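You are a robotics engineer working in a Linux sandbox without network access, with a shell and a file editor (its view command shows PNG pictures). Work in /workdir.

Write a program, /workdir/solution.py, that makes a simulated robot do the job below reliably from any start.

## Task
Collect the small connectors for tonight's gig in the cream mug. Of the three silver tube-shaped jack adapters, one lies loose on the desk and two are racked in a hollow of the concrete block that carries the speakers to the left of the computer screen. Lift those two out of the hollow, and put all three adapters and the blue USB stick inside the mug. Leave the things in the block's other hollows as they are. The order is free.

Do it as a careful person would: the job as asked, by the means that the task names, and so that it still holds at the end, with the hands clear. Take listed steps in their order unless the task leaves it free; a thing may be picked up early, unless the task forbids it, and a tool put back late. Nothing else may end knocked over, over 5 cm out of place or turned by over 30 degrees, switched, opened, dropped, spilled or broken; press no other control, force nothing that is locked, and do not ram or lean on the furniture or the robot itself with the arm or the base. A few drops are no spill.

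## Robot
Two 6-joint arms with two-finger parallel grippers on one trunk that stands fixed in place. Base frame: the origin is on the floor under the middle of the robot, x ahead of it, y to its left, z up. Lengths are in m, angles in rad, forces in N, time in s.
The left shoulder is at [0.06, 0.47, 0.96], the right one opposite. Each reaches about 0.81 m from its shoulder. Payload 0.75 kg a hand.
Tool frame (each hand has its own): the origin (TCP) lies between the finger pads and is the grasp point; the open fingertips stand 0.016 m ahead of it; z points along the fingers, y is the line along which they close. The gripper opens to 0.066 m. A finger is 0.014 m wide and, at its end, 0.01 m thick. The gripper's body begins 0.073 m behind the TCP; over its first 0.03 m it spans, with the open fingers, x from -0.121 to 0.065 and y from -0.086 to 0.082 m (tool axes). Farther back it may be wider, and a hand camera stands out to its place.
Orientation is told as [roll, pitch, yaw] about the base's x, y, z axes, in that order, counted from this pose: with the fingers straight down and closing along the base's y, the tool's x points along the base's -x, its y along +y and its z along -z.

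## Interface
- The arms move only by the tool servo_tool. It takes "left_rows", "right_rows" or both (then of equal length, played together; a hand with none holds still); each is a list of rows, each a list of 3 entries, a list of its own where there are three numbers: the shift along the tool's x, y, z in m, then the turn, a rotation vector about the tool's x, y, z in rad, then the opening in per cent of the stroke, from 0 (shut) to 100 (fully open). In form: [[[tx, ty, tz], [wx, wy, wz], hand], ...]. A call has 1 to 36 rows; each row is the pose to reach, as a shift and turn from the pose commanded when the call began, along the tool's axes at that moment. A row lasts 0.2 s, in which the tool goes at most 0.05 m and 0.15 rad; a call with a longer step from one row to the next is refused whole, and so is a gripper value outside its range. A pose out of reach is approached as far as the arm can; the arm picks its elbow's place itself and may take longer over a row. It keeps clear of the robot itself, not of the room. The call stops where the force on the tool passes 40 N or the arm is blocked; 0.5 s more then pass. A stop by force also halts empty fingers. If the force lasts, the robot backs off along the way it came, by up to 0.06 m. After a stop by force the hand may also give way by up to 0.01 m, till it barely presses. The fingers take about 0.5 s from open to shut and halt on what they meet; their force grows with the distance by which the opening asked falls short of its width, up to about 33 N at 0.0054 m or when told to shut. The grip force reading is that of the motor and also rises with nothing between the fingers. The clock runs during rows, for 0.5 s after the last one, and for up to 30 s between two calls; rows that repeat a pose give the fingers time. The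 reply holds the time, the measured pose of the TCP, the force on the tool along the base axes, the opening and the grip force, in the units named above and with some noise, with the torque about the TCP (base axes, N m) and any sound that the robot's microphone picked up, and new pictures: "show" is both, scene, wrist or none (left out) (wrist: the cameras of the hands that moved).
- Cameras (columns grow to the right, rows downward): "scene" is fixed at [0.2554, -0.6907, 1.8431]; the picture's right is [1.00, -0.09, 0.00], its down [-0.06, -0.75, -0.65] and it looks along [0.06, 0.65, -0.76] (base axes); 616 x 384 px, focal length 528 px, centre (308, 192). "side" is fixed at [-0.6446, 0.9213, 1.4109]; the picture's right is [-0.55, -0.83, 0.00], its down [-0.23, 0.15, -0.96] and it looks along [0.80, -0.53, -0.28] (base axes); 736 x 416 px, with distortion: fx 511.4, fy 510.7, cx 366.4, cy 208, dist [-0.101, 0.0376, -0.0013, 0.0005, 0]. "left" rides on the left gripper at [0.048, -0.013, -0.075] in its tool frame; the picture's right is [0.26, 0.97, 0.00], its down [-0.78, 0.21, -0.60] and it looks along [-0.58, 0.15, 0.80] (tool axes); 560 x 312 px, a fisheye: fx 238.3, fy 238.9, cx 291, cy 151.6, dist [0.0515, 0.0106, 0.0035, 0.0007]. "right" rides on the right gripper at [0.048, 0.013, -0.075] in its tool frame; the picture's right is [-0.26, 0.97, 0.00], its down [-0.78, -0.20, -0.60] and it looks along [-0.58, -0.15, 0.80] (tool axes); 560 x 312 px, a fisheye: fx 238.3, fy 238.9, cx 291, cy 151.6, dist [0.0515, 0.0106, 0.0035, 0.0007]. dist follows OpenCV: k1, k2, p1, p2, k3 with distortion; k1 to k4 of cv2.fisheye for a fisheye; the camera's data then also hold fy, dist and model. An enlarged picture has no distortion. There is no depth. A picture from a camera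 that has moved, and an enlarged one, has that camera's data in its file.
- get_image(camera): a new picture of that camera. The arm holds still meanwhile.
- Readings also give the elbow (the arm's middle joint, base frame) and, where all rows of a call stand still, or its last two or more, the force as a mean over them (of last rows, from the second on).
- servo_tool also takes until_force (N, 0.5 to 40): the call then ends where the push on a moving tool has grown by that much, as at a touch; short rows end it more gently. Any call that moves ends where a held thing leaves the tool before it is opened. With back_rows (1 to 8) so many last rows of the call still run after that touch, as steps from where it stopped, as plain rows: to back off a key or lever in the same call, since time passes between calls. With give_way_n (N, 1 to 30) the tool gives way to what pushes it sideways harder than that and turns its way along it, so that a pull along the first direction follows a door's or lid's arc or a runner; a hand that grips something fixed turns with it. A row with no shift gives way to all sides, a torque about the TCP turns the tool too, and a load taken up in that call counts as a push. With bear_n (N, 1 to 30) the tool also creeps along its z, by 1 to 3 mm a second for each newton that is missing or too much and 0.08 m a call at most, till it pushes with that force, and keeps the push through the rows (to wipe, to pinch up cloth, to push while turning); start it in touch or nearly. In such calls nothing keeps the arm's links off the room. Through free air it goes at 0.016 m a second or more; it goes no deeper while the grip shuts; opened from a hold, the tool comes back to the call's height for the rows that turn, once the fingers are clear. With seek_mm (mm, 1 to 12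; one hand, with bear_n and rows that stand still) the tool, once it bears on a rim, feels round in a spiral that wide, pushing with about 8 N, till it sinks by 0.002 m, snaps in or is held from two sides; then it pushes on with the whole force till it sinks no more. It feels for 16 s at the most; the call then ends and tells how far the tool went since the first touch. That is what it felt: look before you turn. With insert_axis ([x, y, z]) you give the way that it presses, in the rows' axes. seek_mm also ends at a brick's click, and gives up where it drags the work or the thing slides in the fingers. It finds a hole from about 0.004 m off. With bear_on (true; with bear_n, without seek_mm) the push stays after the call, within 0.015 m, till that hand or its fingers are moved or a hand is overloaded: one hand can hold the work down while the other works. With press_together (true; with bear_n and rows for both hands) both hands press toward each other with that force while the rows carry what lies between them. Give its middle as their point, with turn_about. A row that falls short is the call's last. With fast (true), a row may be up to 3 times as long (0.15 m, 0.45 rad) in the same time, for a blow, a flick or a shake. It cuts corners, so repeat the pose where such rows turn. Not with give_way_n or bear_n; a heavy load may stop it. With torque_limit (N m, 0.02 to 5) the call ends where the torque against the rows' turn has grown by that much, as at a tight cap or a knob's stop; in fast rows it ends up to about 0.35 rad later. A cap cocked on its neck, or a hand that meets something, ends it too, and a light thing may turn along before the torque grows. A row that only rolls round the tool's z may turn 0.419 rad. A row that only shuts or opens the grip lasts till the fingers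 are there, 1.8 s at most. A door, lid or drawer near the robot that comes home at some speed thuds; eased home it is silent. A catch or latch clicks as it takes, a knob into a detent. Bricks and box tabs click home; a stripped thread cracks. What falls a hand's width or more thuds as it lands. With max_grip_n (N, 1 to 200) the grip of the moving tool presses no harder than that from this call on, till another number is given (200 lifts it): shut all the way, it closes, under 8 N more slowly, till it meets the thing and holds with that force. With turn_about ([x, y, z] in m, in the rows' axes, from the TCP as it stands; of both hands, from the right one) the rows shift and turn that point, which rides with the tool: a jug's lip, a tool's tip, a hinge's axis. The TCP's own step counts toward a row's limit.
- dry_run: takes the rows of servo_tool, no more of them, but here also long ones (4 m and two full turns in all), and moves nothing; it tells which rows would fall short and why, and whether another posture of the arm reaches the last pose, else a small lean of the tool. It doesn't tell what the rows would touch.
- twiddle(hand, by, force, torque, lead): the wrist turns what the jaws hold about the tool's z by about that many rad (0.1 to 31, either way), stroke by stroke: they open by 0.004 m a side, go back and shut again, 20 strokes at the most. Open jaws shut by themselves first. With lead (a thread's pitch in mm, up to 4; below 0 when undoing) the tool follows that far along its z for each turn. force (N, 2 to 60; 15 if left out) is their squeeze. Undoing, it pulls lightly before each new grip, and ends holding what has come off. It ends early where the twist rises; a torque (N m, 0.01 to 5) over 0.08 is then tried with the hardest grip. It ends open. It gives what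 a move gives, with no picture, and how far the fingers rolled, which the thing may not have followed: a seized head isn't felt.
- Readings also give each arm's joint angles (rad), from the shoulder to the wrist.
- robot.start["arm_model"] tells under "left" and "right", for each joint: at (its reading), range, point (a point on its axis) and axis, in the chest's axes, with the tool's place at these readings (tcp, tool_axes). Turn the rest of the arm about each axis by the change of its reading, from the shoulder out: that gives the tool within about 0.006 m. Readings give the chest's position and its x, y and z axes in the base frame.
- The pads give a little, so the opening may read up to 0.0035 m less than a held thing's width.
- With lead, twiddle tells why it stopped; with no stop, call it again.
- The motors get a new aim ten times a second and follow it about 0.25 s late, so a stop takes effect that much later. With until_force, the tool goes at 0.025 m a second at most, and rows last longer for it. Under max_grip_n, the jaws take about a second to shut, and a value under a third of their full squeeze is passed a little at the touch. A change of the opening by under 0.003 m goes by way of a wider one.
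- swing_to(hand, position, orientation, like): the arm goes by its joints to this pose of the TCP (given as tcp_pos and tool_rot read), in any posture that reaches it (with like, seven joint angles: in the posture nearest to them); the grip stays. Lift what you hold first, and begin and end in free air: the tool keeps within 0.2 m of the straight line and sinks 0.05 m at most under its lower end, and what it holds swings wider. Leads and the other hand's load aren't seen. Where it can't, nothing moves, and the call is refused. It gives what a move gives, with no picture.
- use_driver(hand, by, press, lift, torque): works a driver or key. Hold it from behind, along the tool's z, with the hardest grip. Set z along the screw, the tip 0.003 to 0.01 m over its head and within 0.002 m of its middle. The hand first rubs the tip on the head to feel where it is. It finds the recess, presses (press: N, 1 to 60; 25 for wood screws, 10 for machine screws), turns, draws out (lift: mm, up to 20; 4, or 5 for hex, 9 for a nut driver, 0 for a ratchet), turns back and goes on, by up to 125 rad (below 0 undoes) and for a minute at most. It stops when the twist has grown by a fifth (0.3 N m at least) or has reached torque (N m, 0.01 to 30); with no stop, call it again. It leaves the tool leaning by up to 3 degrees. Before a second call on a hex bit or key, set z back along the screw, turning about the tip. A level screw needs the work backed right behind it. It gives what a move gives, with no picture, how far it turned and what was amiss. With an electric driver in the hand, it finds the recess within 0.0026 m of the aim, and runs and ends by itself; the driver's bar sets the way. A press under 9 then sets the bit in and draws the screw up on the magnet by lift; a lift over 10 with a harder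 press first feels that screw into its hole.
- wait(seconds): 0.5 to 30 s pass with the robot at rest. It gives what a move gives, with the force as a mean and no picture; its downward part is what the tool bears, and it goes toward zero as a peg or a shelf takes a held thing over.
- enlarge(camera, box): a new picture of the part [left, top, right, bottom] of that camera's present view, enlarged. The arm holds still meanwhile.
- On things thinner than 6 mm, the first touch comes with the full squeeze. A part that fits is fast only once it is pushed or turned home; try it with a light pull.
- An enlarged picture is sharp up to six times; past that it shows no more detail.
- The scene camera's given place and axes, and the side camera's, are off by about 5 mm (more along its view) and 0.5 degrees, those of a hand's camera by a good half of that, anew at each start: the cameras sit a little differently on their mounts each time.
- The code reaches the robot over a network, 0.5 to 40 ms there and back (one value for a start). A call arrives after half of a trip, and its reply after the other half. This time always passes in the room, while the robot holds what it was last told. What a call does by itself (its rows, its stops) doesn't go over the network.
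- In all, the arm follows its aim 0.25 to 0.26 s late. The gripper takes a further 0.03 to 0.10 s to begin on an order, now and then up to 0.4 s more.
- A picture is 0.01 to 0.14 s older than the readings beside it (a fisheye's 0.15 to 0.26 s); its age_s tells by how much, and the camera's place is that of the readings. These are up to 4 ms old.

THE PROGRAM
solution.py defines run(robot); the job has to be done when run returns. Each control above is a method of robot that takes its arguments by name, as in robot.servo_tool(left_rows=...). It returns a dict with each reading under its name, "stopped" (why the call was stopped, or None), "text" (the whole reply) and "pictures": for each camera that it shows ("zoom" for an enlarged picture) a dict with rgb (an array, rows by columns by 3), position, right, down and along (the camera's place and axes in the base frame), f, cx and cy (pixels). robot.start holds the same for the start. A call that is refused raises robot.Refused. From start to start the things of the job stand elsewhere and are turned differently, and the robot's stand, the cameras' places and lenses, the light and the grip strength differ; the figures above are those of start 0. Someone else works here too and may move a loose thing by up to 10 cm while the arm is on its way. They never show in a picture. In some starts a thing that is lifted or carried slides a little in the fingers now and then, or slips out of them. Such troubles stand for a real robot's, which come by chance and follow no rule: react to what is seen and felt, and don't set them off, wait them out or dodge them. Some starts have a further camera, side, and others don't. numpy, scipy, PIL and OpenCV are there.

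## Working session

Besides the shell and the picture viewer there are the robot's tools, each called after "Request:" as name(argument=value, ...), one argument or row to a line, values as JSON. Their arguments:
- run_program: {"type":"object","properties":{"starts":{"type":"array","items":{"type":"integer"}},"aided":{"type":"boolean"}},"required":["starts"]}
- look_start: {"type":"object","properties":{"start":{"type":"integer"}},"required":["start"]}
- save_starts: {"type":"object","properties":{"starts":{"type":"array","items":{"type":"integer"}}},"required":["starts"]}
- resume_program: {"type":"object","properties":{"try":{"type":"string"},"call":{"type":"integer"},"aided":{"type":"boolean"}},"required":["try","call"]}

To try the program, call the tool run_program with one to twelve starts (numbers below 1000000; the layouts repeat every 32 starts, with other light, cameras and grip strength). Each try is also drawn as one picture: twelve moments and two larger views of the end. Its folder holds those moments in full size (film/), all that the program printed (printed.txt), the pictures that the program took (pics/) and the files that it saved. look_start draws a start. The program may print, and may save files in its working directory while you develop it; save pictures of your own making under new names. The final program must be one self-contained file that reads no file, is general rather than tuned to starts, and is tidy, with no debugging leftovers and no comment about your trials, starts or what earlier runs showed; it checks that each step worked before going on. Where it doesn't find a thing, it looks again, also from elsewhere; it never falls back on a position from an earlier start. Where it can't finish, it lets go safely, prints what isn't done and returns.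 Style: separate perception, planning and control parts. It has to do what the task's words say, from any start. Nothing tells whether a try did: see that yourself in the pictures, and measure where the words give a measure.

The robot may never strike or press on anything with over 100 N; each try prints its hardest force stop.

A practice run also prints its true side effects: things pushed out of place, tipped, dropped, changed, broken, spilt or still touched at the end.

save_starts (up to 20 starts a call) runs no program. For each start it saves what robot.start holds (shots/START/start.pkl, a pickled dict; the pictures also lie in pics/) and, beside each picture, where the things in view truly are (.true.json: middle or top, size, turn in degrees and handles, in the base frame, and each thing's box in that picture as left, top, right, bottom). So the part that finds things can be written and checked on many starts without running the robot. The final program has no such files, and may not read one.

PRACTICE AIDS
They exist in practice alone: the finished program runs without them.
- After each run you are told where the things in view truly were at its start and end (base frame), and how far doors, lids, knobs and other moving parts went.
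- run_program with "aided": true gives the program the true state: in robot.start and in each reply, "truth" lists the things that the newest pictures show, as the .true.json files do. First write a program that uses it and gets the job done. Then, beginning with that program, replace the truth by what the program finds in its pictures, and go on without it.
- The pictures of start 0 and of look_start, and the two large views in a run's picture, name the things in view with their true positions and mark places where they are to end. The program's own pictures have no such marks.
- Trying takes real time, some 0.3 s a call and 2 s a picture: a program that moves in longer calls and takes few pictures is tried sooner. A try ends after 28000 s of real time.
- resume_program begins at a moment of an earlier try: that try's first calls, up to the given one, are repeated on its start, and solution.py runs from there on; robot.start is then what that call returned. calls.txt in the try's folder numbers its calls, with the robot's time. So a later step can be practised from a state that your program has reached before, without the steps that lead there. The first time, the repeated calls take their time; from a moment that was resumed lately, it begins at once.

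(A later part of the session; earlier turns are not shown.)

```bash
cd /workdir; cat src/40_planning.py
```

```text
# =============================================================================
# Planning
# =============================================================================

class Room:
    """The workplace as last seen: the block with the furniture round it, the desk and the mug."""

    def __init__(self, block, mug=None):
        self.block, self.mug = block, mug

    def with_mug_shifted(self, shift):
        return Room(self.block, shifted(self.mug, shift))

    @property
    def frame(self):
        return level_pose(self.block[:3, 3], heading_of(self.block[:3, 0]) - BLOCK_SKEW)

    @property
    def desk(self):
        """The desk's level, as the block and the mug tell it."""
        return np.mean([self.block[2, 3] + DESK_LEVEL] + ([] if self.mug is None else [self.mug[2, 3]]))

    def spot(self, ahead, left):
        return np.r_[place(self.frame, (ahead, left, 0))[:2], self.desk]

    def from_furniture(self, points, pieces=FURNITURE):
        local = place(inverse(self.frame), points)
        return np.min([box_distance(local @ turn(skew * Z), *corners) for skew, *corners in pieces], axis=0)

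    def from_mug(self, points):
        if self.mug is None:
            return np.ones(points.shape[:-1])
        local = place(inverse(self.mug), points)
        body = corner_distance(np.linalg.norm(local[..., :2], axis=-1) - MUG_RADIUS, local[..., 2] - MUG_HEIGHT)
        return np.minimum(body, box_distance(local, *HANDLE_BOX))

    def near_clearance(self, points):
        """The gap to the mug, or to the furniture, whose place is known less well."""
        return min(self.from_mug(points).min(), self.from_furniture(points).min() - 0.012)

    def travel_clearance(self, points):
        """The gap to the furniture and to a mug that may stand anywhere on the desk."""
        return min(points[:, 2].min() - self.desk - MUG_HEIGHT, self.from_furniture(points).min())

    def in_sight(self, camera, points):
        lines = np.linspace(points, camera, 30)
        return min(self.from_mug(lines).min(), self.from_furniture(lines).min()) > 0

    def on_desk(self, points):
        """Whether points are well within the desk's edges."""
        ahead, left, _ = place(inverse(self.frame), points).T
        return ahead.min() > DESK_CORNER[0] + 0.025 and left.max() < DESK_CORNER[1] - 0.015


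# --- reach and routes --------------------------------------------------------

EASY_LOW = np.array([-2.8, -1.6, 0.72, -2.9, 0.2, -2.9])      # joint angles that leave room for corrections
EASY_HIGH = np.array([2.8, 1.15, 2.9, 2.9, 2.05, 2.9])
DETOURS = (     # how far the shoulder goes up and the elbow in
    (0, 0), (0.1, 0), (0.2, 0), (0.2, 0.2), (0.35, 0.1), (0.35, 0.35), (0.5, 0), (0.5, 0.3))


def within_reach(tool, side="left"):
    joints = joint_angles(tool, side)
    return joints is not None and (joints > EASY_LOW).all() and (joints < EASY_HIGH).all()


def strain(*tools):
    """A cost for a stretched arm, whose friction reads as a force on the hand."""
    return (max(1.0 - min(joint_angles(tool)[2] for tool in tools), 0) / 0.2) ** 2


def arm_cloud(joints, hand, side="left"):
    """Points of the forearm and of a hand, given in its tool frame."""
    elbow, wrist, tool = arm_points(joints, side)
    return np.vstack([place(tool, hand), around(np.linspace(wrist, elbow, 6), 0.04)])


def cloud_at(tool, hand, side="left"):
    return arm_cloud(joint_angles(tool, side), hand, side)


def backed(tool, distance):
    return tool @ pose(-distance * Z)


def lowest(tool, points):
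    return place(tool, points)[:, 2].min()


def backed_up_to(tool, hand, level):
    """The pose drawn back along the fingers until all of the hand is above a level."""
    return backed(tool, max(level - lowest(tool, hand), 0) / -tool[2, 2])


def joint_line(start, end):
    """Joint angles from start to end, close enough for one row each."""
    count = int(np.abs(end - start) @ [0.5, 0.4, 0.35, 0.2, 0.2, 0.15] / 0.05) + 3
    return np.linspace(start, end, count + 1)


def plan_route(room, start, goal, hand, side="left"):
    """Joint angles from start to goal, with as small a detour as keeps the arm clear."""
    line = joint_line(start, goal)
    arch = np.sin(np.linspace(0, np.pi, len(line)))
    routes = []
    for up, inward in DETOURS:
        route = line + np.outer(arch, [0, -up, inward, 0, 0, 0])
        gaps = np.array([room.travel_clearance(arm_cloud(joints, hand, side)) for joints in route])
        spare = (gaps - np.linspace(*np.minimum(gaps[[0, -1]], 0.035), len(line))).min()
        if spare > -0.004:
            return route
        routes.append((spare, route))
    spare, route = max(routes, key=lambda pair: pair[0])
    if spare < -0.02:
        raise Setback("there is no free route")
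    return route


def plan_view(room, spot, round_by=0.0, side="left"):
    """A hand pose from which the camera looks steeply down on a spot; round_by turns it round the spot."""
    hand, towards = hand_points(STROKE), heading_of(spot - SHOULDER[side]) + round_by
    options = lattice(span(-75, 75, 15) * DEG, span(30, 100, 10) * DEG, (0.24, 0.3))
    for swing, dip, distance in sorted(options, key=lambda o: 0.5 * abs(o[0]) + abs(o[1] - 90 * DEG) + o[2]):
        axes = pointing(towards + swing, dip)
        tool = pose(spot - distance * axes @ FREE_SIGHT, axes) @ pose(-CAMERA)
        if (within_reach(tool, side) and room.travel_clearance(cloud_at(tool, hand, side)) > 0.03
                and room.from_furniture(np.linspace(place(tool, CAMERA), spot, 20)[:-3]).min() > 0):
            return tool
    return None


# --- on the desk -------------------------------------------------------------

TRAVEL_HEIGHT = MUG_HEIGHT + 0.03
EASY_COST = 3.0     # a grasp that costs more is an awkward one


@dataclasses.dataclass
class Grasp:
    """The hand's pose in the frame of a connector or of the block, its opening, the room it has and its cost."""
    tool: np.ndarray
    opening: float
    gap: float
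    cost: float


def cheapest(grasps):
    return min(filter(None, grasps), key=lambda grasp: grasp.cost, default=None)


def stand_off(tool, hand):
    """Where the approach to a grasp on the desk begins."""
    return backed_up_to(tool, hand, lowest(tool, hand) + TRAVEL_HEIGHT)


def approach_gap(room, tool, hand, least=-np.inf):
    """The narrowest gap on the approach to a grasp; the check ends at the first one under least."""
    gap = np.inf
    for step in straight_line(tool, stand_off(tool, hand), 0.025, first=True):
        gap = min(gap, room.near_clearance(cloud_at(step, hand)) if within_reach(step) else -1)
        if gap <= least:
            break
    return gap


@functools.cache
def grasp_options(shape):
    """Ways to take a lying connector: cost, hand's axes, place along it and opening, best first.

    A skewed grasp turns the connector as the fingers close; in a leaning one a finger stands higher.
    """
    skew, grip, play, back, dip, lean = lattice(span(-45, 45, 15) * DEG, shape.grips, (0.018, 0.01), (0, np.pi),
                                                span(60, 130, 5) * DEG, span(-16, 16, 4) * DEG).T
    opening = shape.width / np.cos(skew) + 0.012 * np.abs(np.tan(skew)) + play
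    axes = (turn(np.outer(skew, Z)) @ turn(np.outer(lean, X))
            @ turn(np.outer(back, Z)) @ turn(np.outer(np.pi / 2 + dip, Y)))
    costs = (1.5 * np.abs(skew) + 3 * skew ** 2 + 30 * np.abs(grip - grip[0]) + 40 * (play[0] - play)
             + 0.7 * np.arccos(-(axes @ unit(TIP - CAMERA))[:, 2]) ** 2 + 0.3 * np.arccos(-axes[:, 2, 2])
             + ((shape.width + 0.01) * lean / (0.35 * shape.height)) ** 2)
    return [(costs[i], axes[i], grip[i], opening[i]) for i in np.argsort(costs)]


def plan_desk_grasp(room, connector, most=np.inf):
    """A grasp along the fingers, as square and as well seen as the room allows; None if all cost too much."""
    desk, best = connector.ground(), None
    for cost, axes, grip, opening in grasp_options(connector.shape):
        if cost >= most:
            break
        hand = hand_points(opening)
        tool = connector.pose @ pose(grip * X, axes) @ pose(-TIP)
        tool = backed(tool, (desk - lowest(tool, fingers(opening))) / -tool[2, 2])
        ends = tool, stand_off(tool, hand)
        if lowest(tool, HAND_BODY) < desk + 0.008 or not all(map(within_reach, ends)):
            continue
        cost += strain(*ends)
        if cost < most:
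            least = max(0.016 - 0.007 * np.sqrt(most - cost), 0)
            gap = approach_gap(room, tool, hand, least)
            if gap > least:
                most = cost + (max(0.016 - gap, 0) / 0.007) ** 2
                best = Grasp(inverse(connector.pose) @ tool, opening, gap, most)
    return best


def is_square(shape, opening):
    """Whether fingers that are this far apart hold such a connector across its body."""
    return opening < shape.width + 0.005


def as_held(connector, hand, opening):
    """A lying connector in the tool frame, once the fingers have centred and perhaps squared it."""
    if not is_square(connector.shape, opening):
        held = connector.seen_from(hand)
        return Item(held.shape, shifted(held.pose, -held.middle()[1] * Y))
    along = unit(np.cross(hand[:3, 1], Z))
    along *= np.sign(along @ connector.pose[:3, 0])
    grip = place(hand, TIP)
    start = grip - along * ((grip - connector.at(0)) @ connector.pose[:3, 0])
    lying = level_pose(np.r_[start[:2], connector.pose[2, 3]], heading_of(along))
    return Item(connector.shape, lying).seen_from(hand)


def plan_put_down(room, tool, hand):
    """Where to bring a held connector down on a free part of the desk, at about its present slant."""
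    spots = [room.spot(-0.19, left) for left in (-0.03, -0.13, -0.25)]
    spot = max(spots, key=lambda spot: min(room.from_mug(spot), 0.09))
    dip = np.clip(np.arccos(-tool[2, 0]), 65 * DEG, 110 * DEG)
    sides = [heading_of(spot - SHOULDER["left"]) + swing * DEG for swing in (0, 45, -45, 90, -90)]
    options = [backed_up_to(hand_at(spot, dip, side), hand, room.desk) for side in sides]
    return max(options, key=lambda option: min(approach_gap(room, option, hand), 0.02))


# --- in the mug --------------------------------------------------------------

RELEASE_PLAY = 0.005
MUG_ROOM = MUG_BORE - 0.0065    # the radius within which hand and connector may go down
MUG_KEEP_FREE = 0.035           # the height that the connectors in the mug may take up


def mug_entries(hand, held, dips, guarded):
    """For each dip, the hand's pose that takes the held connector deepest into a mug, and that depth.

    The pose counts from the mug's foot. Out to the guarded radius, the hand stays over the rim.
    """
    centres = lattice(*[span(-0.03, 0.03, 0.002)] * 2)
    for dip in dips:
        axes = pointing(0, dip)
        points, load = hand @ axes.T, held.points() @ axes.T
        radii = np.linalg.norm(points[:, :2] - centres[:, None], axis=-1)
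        rims = np.where((radii > MUG_ROOM) & (radii < guarded), points[:, 2], 1).min(1) - 0.008
        rims = np.minimum(rims, load[:, 2].min() + MUG_HEIGHT - MUG_KEEP_FREE)
        best = np.argmax(rims - 0.05 * np.linalg.norm(centres - load[:, :2].mean(0), axis=1))
        depth = rims[best] - load[:, 2].mean()
        if depth > 0.004:
            yield pose(-np.r_[centres[best], rims[best] - MUG_HEIGHT], axes), depth


def plan_release(room, hand, held, start):
    """The hand's pose for letting go, as a shift from the mug's foot.

    A far mug is reached only with a flat hand, whose body then sinks beside it.
    """
    towards = heading_of(room.mug[:3, 3] - SHOULDER["left"])
    for dips, guarded in ((span(40, 130, 10), np.inf), (span(20, 160, 5), MUG_RADIUS + 0.02)):
        entries, options = mug_entries(hand, held, dips * DEG, guarded), []
        for (entry, depth), swing in itertools.product(entries, span(-180, 170, 10) * DEG):
            entry = level_pose((0, 0, 0), towards + swing) @ entry
            way = way_into_mug(room.mug, entry, hand)
            if all(map(within_reach, way)):
                body = place(way[-1], HAND_BODY)
                gap = min(room.from_furniture(cloud_at(step, hand)).min() for step in way)
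                if gap > 0.012 and room.from_mug(body).min() > 0.007 and body[:, 2].min() > room.desk + 0.025:
                    options.append((-40 * depth + 0.2 * np.abs(joint_angles(way[0]) - start).sum()
                                    + 100 * max(0.03 - gap, 0) + strain(*way), entry))
        if options:
            return min(options, key=lambda option: option[0])[1]
    raise Setback("the hand cannot get into the mug")


def way_into_mug(mug, entry, hand):
    """The poses on the way into the mug: in view of it, just over its rim, and inside."""
    inside, rim = shifted(entry, mug[:3, 3]), mug[2, 3] + MUG_HEIGHT
    over = shifted(inside, (rim + 0.012 - lowest(inside, hand)) * Z)
    return backed_up_to(over, hand, rim + 0.05), over, inside


# --- sliding the mug ---------------------------------------------------------

PINCH_OPENING = 0.026


def plan_pinch(room, shift, start):
    """The hand's pose with its pads round the mug's wall, for sliding it by a shift; or None.

    The pose counts from the mug's foot.
    """
    hand, options = hand_points(PINCH_OPENING), []
    behind_pads = hand[hand[:, 2] < -0.017]
    for bearing, side, dip in lattice(span(45, 315, 15), (-90, 90), span(50, 130, 10)) * DEG:
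        outward = heading_of(room.mug[:3, 0]) + bearing
        entry = hand_at(turn(outward * Z) @ X * (MUG_RADIUS + MUG_BORE) / 2, dip, outward + side, TIP / 3)
        entry = shifted(entry, (MUG_HEIGHT + 0.006 - lowest(entry, behind_pads)) * Z)
        way = [step for mug in (room.mug, shifted(room.mug, shift)) for step in way_into_mug(mug, entry, hand)]
        if all(map(within_reach, way)) and min(room.from_furniture(cloud_at(step, hand)).min() for step in way) > 0.02:
            travel = np.abs(joint_angles(way[0]) - start).sum()
            options.append((3 * np.cos(dip) ** 2 + 0.2 * travel + strain(*way), entry))
    return min(options, key=lambda option: option[0], default=(0, None))[1]


def plan_mug_shift(room, connector, others, start):
    """The least shift of the mug, past the other connectors, that frees a good grasp; None if none is of use."""
    lying, body = np.vstack([item.points(0.01) for item in (connector, *others)]), np.vstack([MUG_OUTLINE, HANDLE_LOOP])

    def gaps(shift):
        moved = room.with_mug_shifted(shift)
        return np.array([moved.from_mug(lying).min(), moved.from_furniture(place(moved.mug, body)).min()])

    least = np.minimum(gaps(np.zeros(3)), (0.006, 0.02)) - 0.001
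    shifts = [shift for shift in sorted(lattice(*[span(-0.1, 0.1, 0.02)] * 2, [0]), key=np.linalg.norm)
              if room.on_desk(place(room.mug, MUG_OUTLINE) + shift)
              and all((gaps(share * shift) > least).all() for share in span(0.1, 1, 0.1))]
    ideal = plan_desk_grasp(Room(room.block), connector)
    for dearer, shift in itertools.product((1, 2.2), shifts) if ideal else ():
        if plan_desk_grasp(room.with_mug_shifted(shift), connector, ideal.cost + dearer):
            if not shift.any():
                return None
            if plan_pinch(room, shift, start) is not None:
                return shift
    return None


# --- in the hollow (poses in the block's frame) ------------------------------

def block_clearance(points):
    """The room that points in the block's frame have at the adapters' hollow.

    A gap in front of the block counts threefold, since nothing has to slide along there.
    """
    inside, before = -box_distance(points, *HOLLOW_ROOM), -3 * points[..., 0]
    both = np.hypot(np.maximum(inside, 0), np.maximum(before, 0))
    return np.where(both > 0, both, np.maximum(inside, before))


def hand_at(spot, dip, yaw=0.0, point=HEEL):
    """The pose that brings a point of the hand, its heel unless told otherwise, to a spot."""
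    return pose(spot, pointing(yaw, dip)) @ pose(-point)


AMPLE_GAP = 0.003


def raised(tool, hand):
    """The pose, lifted off the hollow's floor as far as its roof allows."""
    points = place(tool, hand)
    top = points[points[:, 0] > 0, 2].max(initial=0)
    return shifted(tool, np.clip(HOLLOW_ROOM[1][2] - AMPLE_GAP - top, 0, 0.008) * Z)


def best_slant(room, spots, costs, point, opening, dips, best_dip, least_gap, play=lambda yaw: 1, held=None):
    """Choose a spot for a point of the hand, and a dip and yaw that leave the fingers room.

    play(yaw) is their gap to what lies between them. Gives the grasp, or None.
    """
    hand = np.vstack([fingers(opening), HAND_BODY[::3]] + ([held.points(0.005)] if held else [])) - point
    grasps = []
    for dip, yaw in lattice(dips, span(-20, 20, 2) * DEG):
        tool = room.block @ hand_at(spots[0], dip, yaw, point)
        if within_reach(tool):
            points = hand @ pointing(yaw, dip).T
            near = points[points[:, 0] + spots[:, 0].max() > -AMPLE_GAP]
            gaps = np.minimum(block_clearance(spots[:, None] + near).min(1, initial=1), play(yaw))
            awkward = 1.5 * abs(yaw) + abs(dip - best_dip) + strain(tool) / 2
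            totals = costs + 600 * np.maximum(AMPLE_GAP - gaps, 0) + awkward
            choice = np.where(gaps > least_gap, totals, np.inf).argmin()
            if gaps[choice] > least_gap:
                grasps.append(Grasp(hand_at(spots[choice], dip, yaw, point), opening, gaps[choice], totals[choice]))
    return cheapest(grasps)


def plan_barrel_grasp(room, face):
    """The pose from which the fingers sink round the barrel with this face, or None if they cannot get there."""
    bite, aside = lattice(span(0.012, 0.006, -0.003), span(-0.004, 0.004, 0.001)).T
    spots = np.column_stack([face[0] + bite, face[1] + aside, np.full_like(bite, HOLLOW_FLOOR + AMPLE_GAP)])
    costs = 6000 * (bite.max() - bite) ** 2 + 40 * np.abs(aside)
    options = []
    for opening in (0.024, 0.02, 0.017):
        def play(yaw):
            return (opening - ADAPTER.width) / 2 - np.maximum(np.abs(aside), np.abs(aside - bite * np.tan(yaw)))

        options.append(best_slant(room, spots, costs, HEEL, opening, span(0, 24, 3) * DEG, 18 * DEG, 0.002, play))
    return cheapest(options)


def is_handy(room, face):
    """Whether the fingers can get at a barrel face even if it lies a little deeper and nearer to the wall."""
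    return plan_barrel_grasp(room, face + (0.002, np.copysign(0.001, face[1]), 0)) is not None


def first_to_grasp(room, faces):
    """The first of these barrel faces that the fingers can get at, with its grasp; or None, None."""
    for face in faces:
        grasp = plan_barrel_grasp(room, face)
        if grasp:
            return face, grasp
    return None, None


WAY_OUT = np.array([(0.005, -0.016), (-0.125, -0.069)])     # the heel's way past the recorder, over the bare desk


# --- the shim ----------------------------------------------------------------

SHIM_OPENING = 0.04
SHIM_HOLDS = {      # each hand's pose in the shim's frame
    "right": hand_at((0.022, 0, -0.006), 40 * DEG),
    "left": hand_at((SHIM.length - 0.02, 0, -0.001), 0, np.pi, TIP)}
MEETINGS = [        # the shim's poses for changing hands
    pose((0.33, -0.07, 1.1), turn(heading * DEG * Z) @ turn(-rise * DEG * Y)) for heading, rise in ((90, 6), (100, 0))]
MOST_RAKED = 0.064      # how far the shim's end may come to the front without its middle leaving the shelf
OVERHANG = 0.0105       # how far a barrel may stand over the hollow's edge
PIN_TOP = AXIS_HEIGHT + ADAPTER.plug_width / 2


def stretch(tool):
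    """How much farther a pose takes the right wrist from its shoulder than the arm works well."""
    return max(np.linalg.norm(place(tool, -WRIST_TO_TCP * Z) - SHOULDER["right"]) - 0.558, 0)


def plan_rake(shim, home):
    """The shut right hand's pose just behind the shim's end and its way to the front; None if that is of no use."""
    way = min(MOST_RAKED - np.linalg.norm((shim - home)[:2, 3]), 0.032)
    if way < 0.015 or stretch(shim @ SHIM_HOLDS["right"]) < 0.028:
        return None
    starts = [shim @ hand_at((0.02, -0.026, -SHIM.height / 2), dip, yaw)
              for dip, yaw in lattice(span(40, 26, -2), (-75, -60)) * DEG]
    start = min(starts, key=stretch)
    if stretch(start) > 0.036:
        raise Setback("the shim is out of reach")
    return start, (way + 0.012) * shim[:3, 1] * [1, 1, 0]


def plan_shim_grip(shim):
    """The right hand's pose at the lying shim's end, in its frame. If need be it is skewed; the grip turns the shim."""
    heel = place(SHIM_HOLDS["right"], HEEL) + 0.004 * Z
    grips = [hand_at(heel, 40 * DEG, yaw) for yaw in span(0, -27, -3) * DEG]
    return min(grips, key=lambda grip: max(stretch(shim @ grip), 0.014))


def plan_shim_return(home):
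    """The pose for laying the shim back: as near to the one it had as the right hand reaches with ease."""
    nearer = unit((SHOULDER["right"] - home[:3, 3]) * [1, 1, 0])
    middle = SHIM.length / 2 * X
    options = [(np.hypot(angle, 13 * shift), shifted(home @ level_pose(middle, angle) @ pose(-middle), shift * nearer))
               for angle, shift in lattice(span(0, -22, -2) * DEG, span(0, 0.033, 0.003))]
    return min(options, key=lambda option: option[0] + 10 * stretch(option[1] @ SHIM_HOLDS["right"]))[1]


def plan_stroke(room, held, opening, face):
    """The hand's poses with the shim over an adapter, slanting down on its barrel's far edge, and drawn to the front.

    An adapter too close to a wall for the fingers is drawn over the edge of the hollow.
    """
    tip, beyond = place(held.pose, -SHIM.height / 2 * Z), span(0.014, 0.005, -0.001)
    spots = [face[0] + ADAPTER.body_length, np.clip(face[1], -0.029, 0.029), PIN_TOP] + np.outer(beyond, X)
    costs, pitch = 3 * ((beyond[0] - beyond) / 0.008) ** 2, np.arcsin(-held.pose[0, 0])
    over, down = (best_slant(room, spots + height * Z, costs, tip, opening, span(0, 26, 1) * DEG,
                             20 * DEG - pitch, 0.001, held=held) for height in (0.007, 0))
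    if over is None or down is None:
        raise Setback("the shim does not reach the adapter")
    goal = 0.006 if face[0] > 0.03 or is_handy(room, np.r_[0.01, face[1:]]) else -OVERHANG
    return over.tool, shifted(down.tool, -0.003 * Z), shifted(down.tool, (goal - face[0], 0, -0.005))
```

```bash
cd /workdir; cat src/25_block.py src/35_shim.py src/50_control.py
```

```text
# --- the block ---------------------------------------------------------------

MOUTHS = [hollow_outline(*hollow) for hollow in HOLLOWS]


def fit_block(view, guess, leeway):
    """The block's pose as this picture shows it, and the merit of the fit."""
    sight = place(inverse(guess), view.camera[:3, 3])
    cell = max(0.0015, leeway / 15)
    shifts = lattice([0], span(-leeway, leeway, cell), span(-leeway, leeway, cell))
    gap = max(cell * view.focal[0] / np.linalg.norm(sight), 1.5)
    trials = []
    for nearer, roll in lattice((-0.5, 0, 0.5), (-2, 0, 2)) * leeway if leeway > 0.01 else [(0, 0)]:
        trial = guess @ pose(nearer * unit(sight), turn(roll * X))
        curves = [view.pixels(place(trial, mouth[::2] + shifts[:, None])) for mouth in MOUTHS]
        support = edge_support(view, curves, gap, rising_step)
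        trials.append((support.max(), trial @ pose(shifts[support.argmax()])))
    guess = max(trials, key=lambda pair: pair[0])[1]

    def outline(view, change):
        return [view.pixels(place(guess @ nudge(change), mouth)) for mouth in MOUTHS]

    change, merit = fit_outline([view], outline, [leeway] * 3 + [3 * leeway] * 3,
                                (0.03, 0.03, 0.02, 0.014, 0.01, 0.007, 0.005, 0.004), rising_step)
    return guess @ nudge(change), merit


def follow_block(view, guess):
    """Fit the block near a guess, with more leeway as long as the fit is doubtful."""
    fits = []
    for leeway in (0.008, 0.015, 0.022, 0.03):
        fits.append(fit_block(view, guess, leeway))
        if fits[-1][1] > 0.8:
            break
    return max(fits, key=lambda fit: fit[1])


def likeness(image, seen, template):
    """The correlation of a template of noughts and ones with the seen pixels, at each place in an image."""
    def total(values, weights=np.ones_like(template)):
        return cv2.matchTemplate((values * seen).astype(np.float32), weights, cv2.TM_CCORR)

    image, count = image - image.mean(), np.maximum(total(1), 1)
    mean, share = total(image) / count, total(1, template) / count
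    spread = np.maximum((total(image ** 2) / count - mean ** 2) * share * (1 - share), 1e-4)
    coverage = np.minimum(count / (0.75 * template.size), 1)
    return (total(image, template) / count - mean * share) / np.sqrt(spread) * coverage ** 2


def find_block(view):
    """Search a picture for an upright face with the block's three hollows."""
    cell = 0.004
    across, up = span(*BLOCK_SIDES, cell), span(BLOCK_FOOT, BLOCK_TOP, cell)
    face = lattice([0], across, up)
    template = (in_hollow(face) < 0).reshape(len(across), len(up)).astype(np.float32)
    sideways, heights = span(-0.7, 0.7, cell), span(0.85, 1.2, cell)
    brightness, guesses = np.log(view.smooth.sum(-1) + 40), []
    for heading, distance in itertools.product(span(-30, 60, 10) * DEG, 0.2 * 1.05 ** np.arange(28)):
        plane = level_pose(view.camera[:3, 3] * [1, 1, 0], heading) @ pose(distance * X)
        pixels = view.pixels(place(plane, lattice([0], sideways, heights))).reshape(len(sideways), -1, 2)
        match = likeness(view.colours(pixels, brightness), view.shows(pixels), template)
        i, j = np.unravel_index(match.argmax(), match.shape)
        guess = plane @ pose([0, sideways[i] - across[0], heights[j] - up[0]])
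        if np.linalg.norm(guess[:3, 3] - SHOULDER["left"]) < 0.85:
            guesses.append((match.max(), guess))
    fits, bearings = [], np.empty((0, 3))
    for _, guess in sorted(guesses, key=lambda pair: -pair[0]):
        bearing = unit(guess[:3, 3] - view.camera[:3, 3])
        if len(fits) < 10 and (np.linalg.norm(bearings - bearing, axis=1) < 0.08).sum() < 3:
            fits.append(fit_block(view, guess, 0.02))
            bearings = np.vstack([bearings, bearing])
    block, merit = max(fits, key=lambda fit: fit[1], default=(None, 0))
    for _ in range(2 if fits else 0):
        block, merit = fit_block(view, block, 0.02)
    return block, merit


FACE_RIM = ring(BARREL_RADIUS, -130 * DEG, 130 * DEG)
FACE_SOCKET = ring(SOCKET_RADIUS, count=12)


def face_curves(view, middles):
    """The rim and the socket of barrel faces with these middles in the block's frame."""
    return [view.pixels(place(view.block, middles[..., None, :] + shape)) for shape in (FACE_RIM, FACE_SOCKET)]


def face_support(view, rim, socket):
    gap = 0.0005 * view.focal[0] / np.linalg.norm(view.block[:3, 3] - view.camera[:3, 3])
    return 0.75 * edge_support(view, [rim], gap, rising_step) + 0.25 * edge_support(view, [socket], gap)


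def find_barrel_faces(views):
    """The blunt ends of adapters in the hollow: (merit, middle in the block's frame), best first."""
    heights = AXIS_HEIGHT + span(-0.0005, 0.0005, 0.0005)
    places = lattice(span(-0.02, 0.135, 0.002), span(-0.035, 0.035, 0.0005), heights)
    supports, discs, seen = [], [], 0
    for view in views:
        rim, socket = face_curves(view, places)
        supports.append(face_support(view, rim, socket))
        seen += np.minimum(view.shows(rim).mean(1) / 0.6, 1)
        discs.append((socket.mean(1), np.linalg.norm(rim[:, 0] - socket.mean(1), axis=1)))
    supports, faces = np.array(supports), []
    for _ in range(3):
        merit = supports.sum(0) / np.maximum(seen, 2)
        best = merit.argmax()
        change, _ = fit_outline(views, lambda view, change: face_curves(view, places[best] + change)[:1],
                                [0.01, 0.002, 0.0004], (0.005, 0.003, 0.002), rising_step)
        faces.append((merit[best], places[best] + change))
        for support, (middles, radii) in zip(supports, discs):
            support[np.linalg.norm(middles - middles[best], axis=1) < 0.8 * radii[best]] = 0
    return faces


# --- the wooden shim (frame: x from its round end to its square one, z up) ----

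def shim_rim(step=0.001):
    """Points all round the shim, and the outward normals there."""
    corners, normals = [], []
    for quarter, radius in enumerate((0.0035, 0.0075, 0.0075, 0.0035)):
        outward = circle(1, count=16)[np.arange(4 * quarter, 4 * quarter + 5) % 16]
        centre = SHIM.length / 2 * X + np.sign(outward[2]) * (np.array([SHIM.length, SHIM.width, 0]) / 2 - radius)
        corners.append(centre + radius * outward)
        normals.append(outward)
    loop, outward = (np.vstack(part + part[:1])[:21] for part in (corners, normals))
    return resampled(loop, loop, step), resampled(outward, loop, step)


def shim_edges(camera, count=72):
    """The shim's silhouette for a camera in its frame, in even steps as seen from there; its normals point outwards."""
    points, outward = shim_rim()
    facing = np.tanh(20 * (unit(camera - points) * outward).sum(1))
    points[:, 2] = -facing * np.sign(camera[2]) * SHIM.height / 2
    sights = unit(points - camera)
    return resampled(points, sights, run_lengths(sights)[-1] / count)[::1 if camera[2] < 0 else -1]


def shim_step(inside, outside):
    """The strength of an edge round orange wood, which may glare white, from 0 to 1."""
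    paler = np.maximum((inside - outside) @ [1, 0, -1], 0)
    within, beyond = (np.maximum(ramp(-coolness(side), 0.7, 1.2), ramp(side[..., 1], 170, 230))
                      for side in (inside, outside))
    return np.maximum(paler / (paler + 8 + 0.1 * inside[..., 0]), within * (1 - beyond) * colour_step(inside, outside))


def fit_shim(view, guess, spread, pivot=SHIM.length / 2 * X):
    """The shim's pose from its outline, and the merit of the fit. spread and pivot count in its own frame."""
    edges = shim_edges(place(inverse(guess), view.camera[:3, 3]))

    def moved(change):
        return guess @ pose(pivot) @ nudge(change) @ pose(-pivot)

    change, merit = fit_outline([view], lambda view, change: [view.pixels(place(moved(change), edges))],
                                spread, (0.045, 0.03, 0.02, 0.014, 0.01, 0.007, 0.005), shim_step)
    return moved(change), merit


def follow_shim(view, guess, leeway):
    """The shim's pose near a guess, and the merit of the fit."""
    camera, middle = view.camera[:3, 3], place(guess, SHIM.length / 2 * X)
    edges, sight = shim_edges(place(inverse(guess), camera))[::2], unit(middle - camera)
    across, steps, tilts = unit(np.cross(sight, guess[:3, 0])), span(-leeway, leeway, 0.003), span(-8, 8, 4) * DEG
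    shifts = lattice(steps, steps) @ [across, np.cross(sight, across)]
    gap, trials = 0.002 * view.focal[0] / np.linalg.norm(middle - camera), []
    for nearer, yaw, pitch in lattice(span(-leeway, leeway, 0.018), tilts, tilts):
        trial = pose(middle - nearer * sight, guess[:3, :3] @ turn((0, pitch, yaw))) @ pose(-SHIM.length / 2 * X)
        support = edge_support(view, [view.pixels(place(trial, edges) + shifts[:, None])], gap, shim_step)
        trials.append((support.max(), shifted(trial, shifts[support.argmax()])))
    trials.sort(key=lambda pair: -pair[0])
    fits = [fit_shim(view, trial, [0.01] * 3 + [0.04, 0.07, 0.07]) for _, trial in trials[:6]]
    return max(fits, key=lambda fit: fit[1])


def fit_held_shim(view, guess):
    """The pose of the shim in the fingers, where it can pivot but hardly slide; and the merit of the fit."""
    pivot = place(inverse(guess) @ view.hand, TIP / 2)
    trials = [guess @ pose(pivot, turn(pitch * Y)) @ pose(-pivot) for pitch in span(-12, 12, 3) * DEG]
    return max((fit_shim(view, trial, [0.001, 0.001, 0.0007, 0.01, 0.05, 0.01], pivot) for trial in trials),
               key=lambda fit: fit[1])


def find_shim(view, spot, reach):
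    """The shim, lying within reach of a point of the shelf with its round end to the right; and the merit."""
    cell, margin = 0.002, 0.076
    places, colours, seen = top_view(view, spot, reach + margin, cell)
    orange = ramp(narrow_parts(colours[..., 0] - colours[..., 2], 0.03 / cell), 10, 50)
    steps, headings, merits = span(-margin, margin, cell), span(0, 176, 4) * DEG, []
    for heading in headings:
        local = lattice(steps, steps, [0]).reshape(len(steps), -1, 3) @ turn(heading * Z)
        outside = box_distance(local + SHIM.length / 2 * X, *SHIM.parts()[0])
        beside = np.abs(outside - 0.007) < 0.004
        merits.append(mean_under(outside < 0, orange, seen, 0.8) - mean_under(beside, orange, seen))
    which, *best = np.unravel_index(np.argmax(merits), np.shape(merits))
    return follow_shim(view, level_pose(places[tuple(best)], headings[which]) @ pose(-SHIM.length / 2 * X), 0.04)


# =============================================================================
# Control
# =============================================================================

ROW_TIME = 0.2
EMPTY = 0.003       # shut fingers that read less than this hold nothing


class Arm:
    """One arm, steered by its joints so that their sag and friction can be made up for.

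    A driven joint stops short of its command by its sag and by its friction band.
    Both come from a model of the load, with a part that is learnt while moving.
    """

    SETTLED = np.array([0.0012, 0.0015, 0.002, 0.004, 0.003, 0.006])
    MOST_LEARNT = np.array([0.02, 0.008])

    def __init__(self, robot, side):
        self.robot, self.side = robot, side
        self.learnt = np.zeros((6, 2))
        self.doubt = np.tile(np.diag([0.005, 0.002]) ** 2, (6, 1, 1))
        self.held = None
        self.read(robot.start)
        self.grip = 100.0 * min(self.opening / STROKE, 1.0)
        self.synchronise()

    def read(self, reply):
        angles = reply[self.side + "_tool_rot"]
        self.tool = pose(reply[self.side + "_tcp_pos"], Rotation.from_euler("xyz", angles).as_matrix() @ FINGERS_DOWN)
        self.joint_readings = reply[self.side + "_joint angles"]
        self.joints = joint_angles(self.tool, self.side)
        if self.joints is None:
            self.joints = np.delete(self.joint_readings, 2)
        self.opening = reply[self.side + "_opening"]

    def hand(self):
        """Points of the hand and of what it holds, in the tool frame."""
        return np.vstack([hand_points(self.opening)] + ([self.held.points()] if self.held else []))

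    def synchronise(self):
        """Command the pose that the hand has, so that the command is known exactly."""
        self.driven = np.zeros(6)
        self.command = self.command_for(self.joints, 0)
        angles = Rotation.from_matrix(self.command[:3, :3] @ FINGERS_DOWN).as_euler("xyz")
        with contextlib.suppress(self.robot.Refused):
            self.read(self.robot.swing_to(hand=self.side, position=self.command[:3, 3].tolist(),
                                          orientation=angles.tolist(), like=list(self.joint_readings)))

    def command_for(self, joints, driven):
        """The pose to command so that joints driven one way (or 0: at rest) come to these angles."""
        _, wrist, tool = arm_points(joints, self.side)
        lever = np.hypot(*((wrist + tool[:3, 3]) / 2 - SHOULDER[self.side])[:2])
        sag = self.learnt[:, 0] + [0, 0.008 - 0.068 * lever, -0.006, 0, 0, 0]
        band = self.learnt[:, 1] + [0.002, 0.003 + 0.033 * lever, 0.006, 0.003, 0.003, 0.002]
        return tool_pose(joints + sag + driven * band, self.side)

    def learn(self, short, distance):
        """Update each driven joint's sag and band from how far it fell short (a Kalman step)."""
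        self.doubt[:, 0, 0] += (0.0005 + 0.015 * min(distance, 0.5)) ** 2
        for joint in np.flatnonzero(self.driven):
            effect = np.array([1, self.driven[joint]])
            gain = self.doubt[joint] @ effect / (effect @ self.doubt[joint] @ effect + 0.002 ** 2)
            self.learnt[joint] = np.clip(self.learnt[joint] + gain * short[joint], -self.MOST_LEARNT, self.MOST_LEARNT)
            self.doubt[joint] += np.diag([0, 0.0003 ** 2]) - np.outer(gain, effect @ self.doubt[joint])

    def send(self, commands):
        """Play tool poses as rows."""
        for first in range(0, len(commands), 36):
            part = commands[first:first + 36]
            steps = [inverse(self.command) @ command for command in part]
            rows = [[step[:3, 3].tolist(), turn_vector(step[:3, :3]).tolist(), self.grip] for step in steps]
            reply = self.robot.servo_tool(**{self.side + "_rows": rows})
            self.command = part[-1]
            self.read(reply)
            halted = reply["stopped"] or "out of reach" in reply["text"]
            if halted:
                self.synchronise()
            if self.held and self.opening < EMPTY:
                lost, self.held = self.held, None
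                raise Setback(f"the {lost.shape.name} has slipped out of the fingers")
            if halted:
                raise Setback(reply["stopped"] or "a pose is out of reach")

    def follow(self, path, free=True):
        """Drive through joint angles.

        A free move, one without a touch, is learnt from and ends with the joints eased
        into the middle of their friction bands, where they do not creep.
        """
        start = reached = self.joints
        commands = [self.command]
        for joints in path:
            change = joints - reached
            self.driven = np.where(np.abs(change) > self.SETTLED, np.sign(change), self.driven)
            if len(commands) == 1:
                commands.append(self.command_for(start, self.driven))
            reached = np.where(change * self.driven > 0, joints, reached)
            commands.append(self.command_for(reached, self.driven))
        commands += [commands[-1]] * 2
        if free:
            commands.append(self.command_for(reached, 0))
        self.send(in_rows(commands))
        if free:
            self.learn(reached - self.joints, np.abs(reached - start).max())
            self.driven = np.zeros(6)

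    def settle(self, target, within):
        """Correct what is left of a move, unless something is in the way."""
        goal, learnt, misses = self.solve(target), self.learnt.copy(), []
        for _ in range(4):
            miss = inverse(self.tool) @ target
            misses.append(max(np.linalg.norm(place(miss, TIP) - TIP), np.linalg.norm(turn_vector(miss[:3, :3])) / 20))
            if misses[-1] < within:
                return
            if len(misses) > 2 and misses[-1] > 0.7 * misses[-3]:
                self.learnt = learnt
                return
            self.follow([goal])

    def solve(self, target):
        joints = joint_angles(target, self.side)
        if joints is None or (joints < JOINT_LOW).any() or (joints > JOINT_HIGH).any():
            raise Setback("a pose is out of reach")
        return joints

    def travel(self, target, room=None):
        """Go to a pose by the joints, round the room's obstacles if they are known."""
        goal = self.solve(target)
        route = plan_route(room, self.joints, goal, self.hand(), self.side) if room else joint_line(self.joints, goal)
        self.follow(route[1:])
        self.settle(target, 0.005)

    def move(self, target, speed=0.05, within=0.0008):
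        """Go to a pose in a straight line."""
        self.follow(self.line_to(target, speed))
        self.settle(target, within)

    def press(self, target, speed=0.015):
        """Go towards a pose in a straight line, as far as the soft joints push."""
        self.follow(self.line_to(target, speed), free=False)

    def bear_down(self, way=np.zeros(3)):
        """Press on what the hand stands on, and slide some way over it."""
        start = shifted(self.tool, -0.008 * Z)
        self.follow([self.solve(step) for step in straight_line(start, shifted(start, way), 0.005, first=True)], False)

    def line_to(self, target, speed):
        path = np.array([self.solve(step) for step in straight_line(self.tool, target, speed * ROW_TIME)])
        if np.abs(np.diff(path, axis=0, prepend=[self.joints])).max() > 0.8:
            raise Setback("the wrist would have to flip")
        return path

    def touch_down(self, farthest, way=-Z):
        """Go down some way in small steps until the hand is held up; gives the level of the touch."""
        start, hand, levels = self.tool, self.hand(), []
        for depth in np.arange(0.003, farthest, 0.003):
            goal = shifted(start, -depth * way / way[2])
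            self.press(goal)
            levels.append(lowest(self.tool, hand))
            if len(levels) > 2 and levels[-1] - lowest(goal, hand) > 0.0035 and np.ptp(levels[-3:]) < 0.0016:
                return levels[-1]
        raise Setback("the fingers met nothing")

    def set_opening(self, opening):
        self.grip = float(np.clip(100 * opening / STROKE, 0, 100))
        self.send([self.command] * 3)

    def feels_something(self):
        """Shut the fingers and tell whether something is between them."""
        self.set_opening(0)
        return self.opening > EMPTY

    def release(self, opening):
        self.held = None
        self.set_opening(opening)


def in_rows(poses):
    """The poses after the first, with more between them where a step is too long for one row."""
    return [step for start, end in zip(poses, poses[1:]) for step in straight_line(start, end, 0.045, 0.14)]


class Eyes:
    """The camera on an arm's hand."""

    def __init__(self, robot, arm):
        self.robot, self.arm = robot, arm
        self.mount = np.eye(4)
        self.wide = None

    def view_of(self, picture, load):
        return View(picture, self.arm.tool, self.arm.opening, self.mount, load)

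    def look(self, past_load=False):
        """A new picture; what the hand holds is masked, unless that is what is looked at."""
        picture = self.robot.get_image(camera=self.arm.side)["pictures"][self.arm.side]
        self.wide = self.view_of(picture, None if past_load else self.arm.held)
        return self.wide

    def look_closely(self, points):
        """An enlarged picture round these points."""
        size = self.wide.size
        pixels = self.wide.pixels(place(self.wide.hand @ inverse(self.arm.tool), points))
        half = np.clip(np.ptp(pixels, axis=0).max() / 2, size[0] / 12, size.min() / 2)
        middle = np.clip((pixels.min(0) + pixels.max(0)) / 2, half, size - half)
        box = [int(edge) for edge in np.r_[middle - half, middle + half]]
        return self.view_of(self.robot.enlarge(camera=self.arm.side, box=box)["pictures"]["zoom"], self.wide.held)
```

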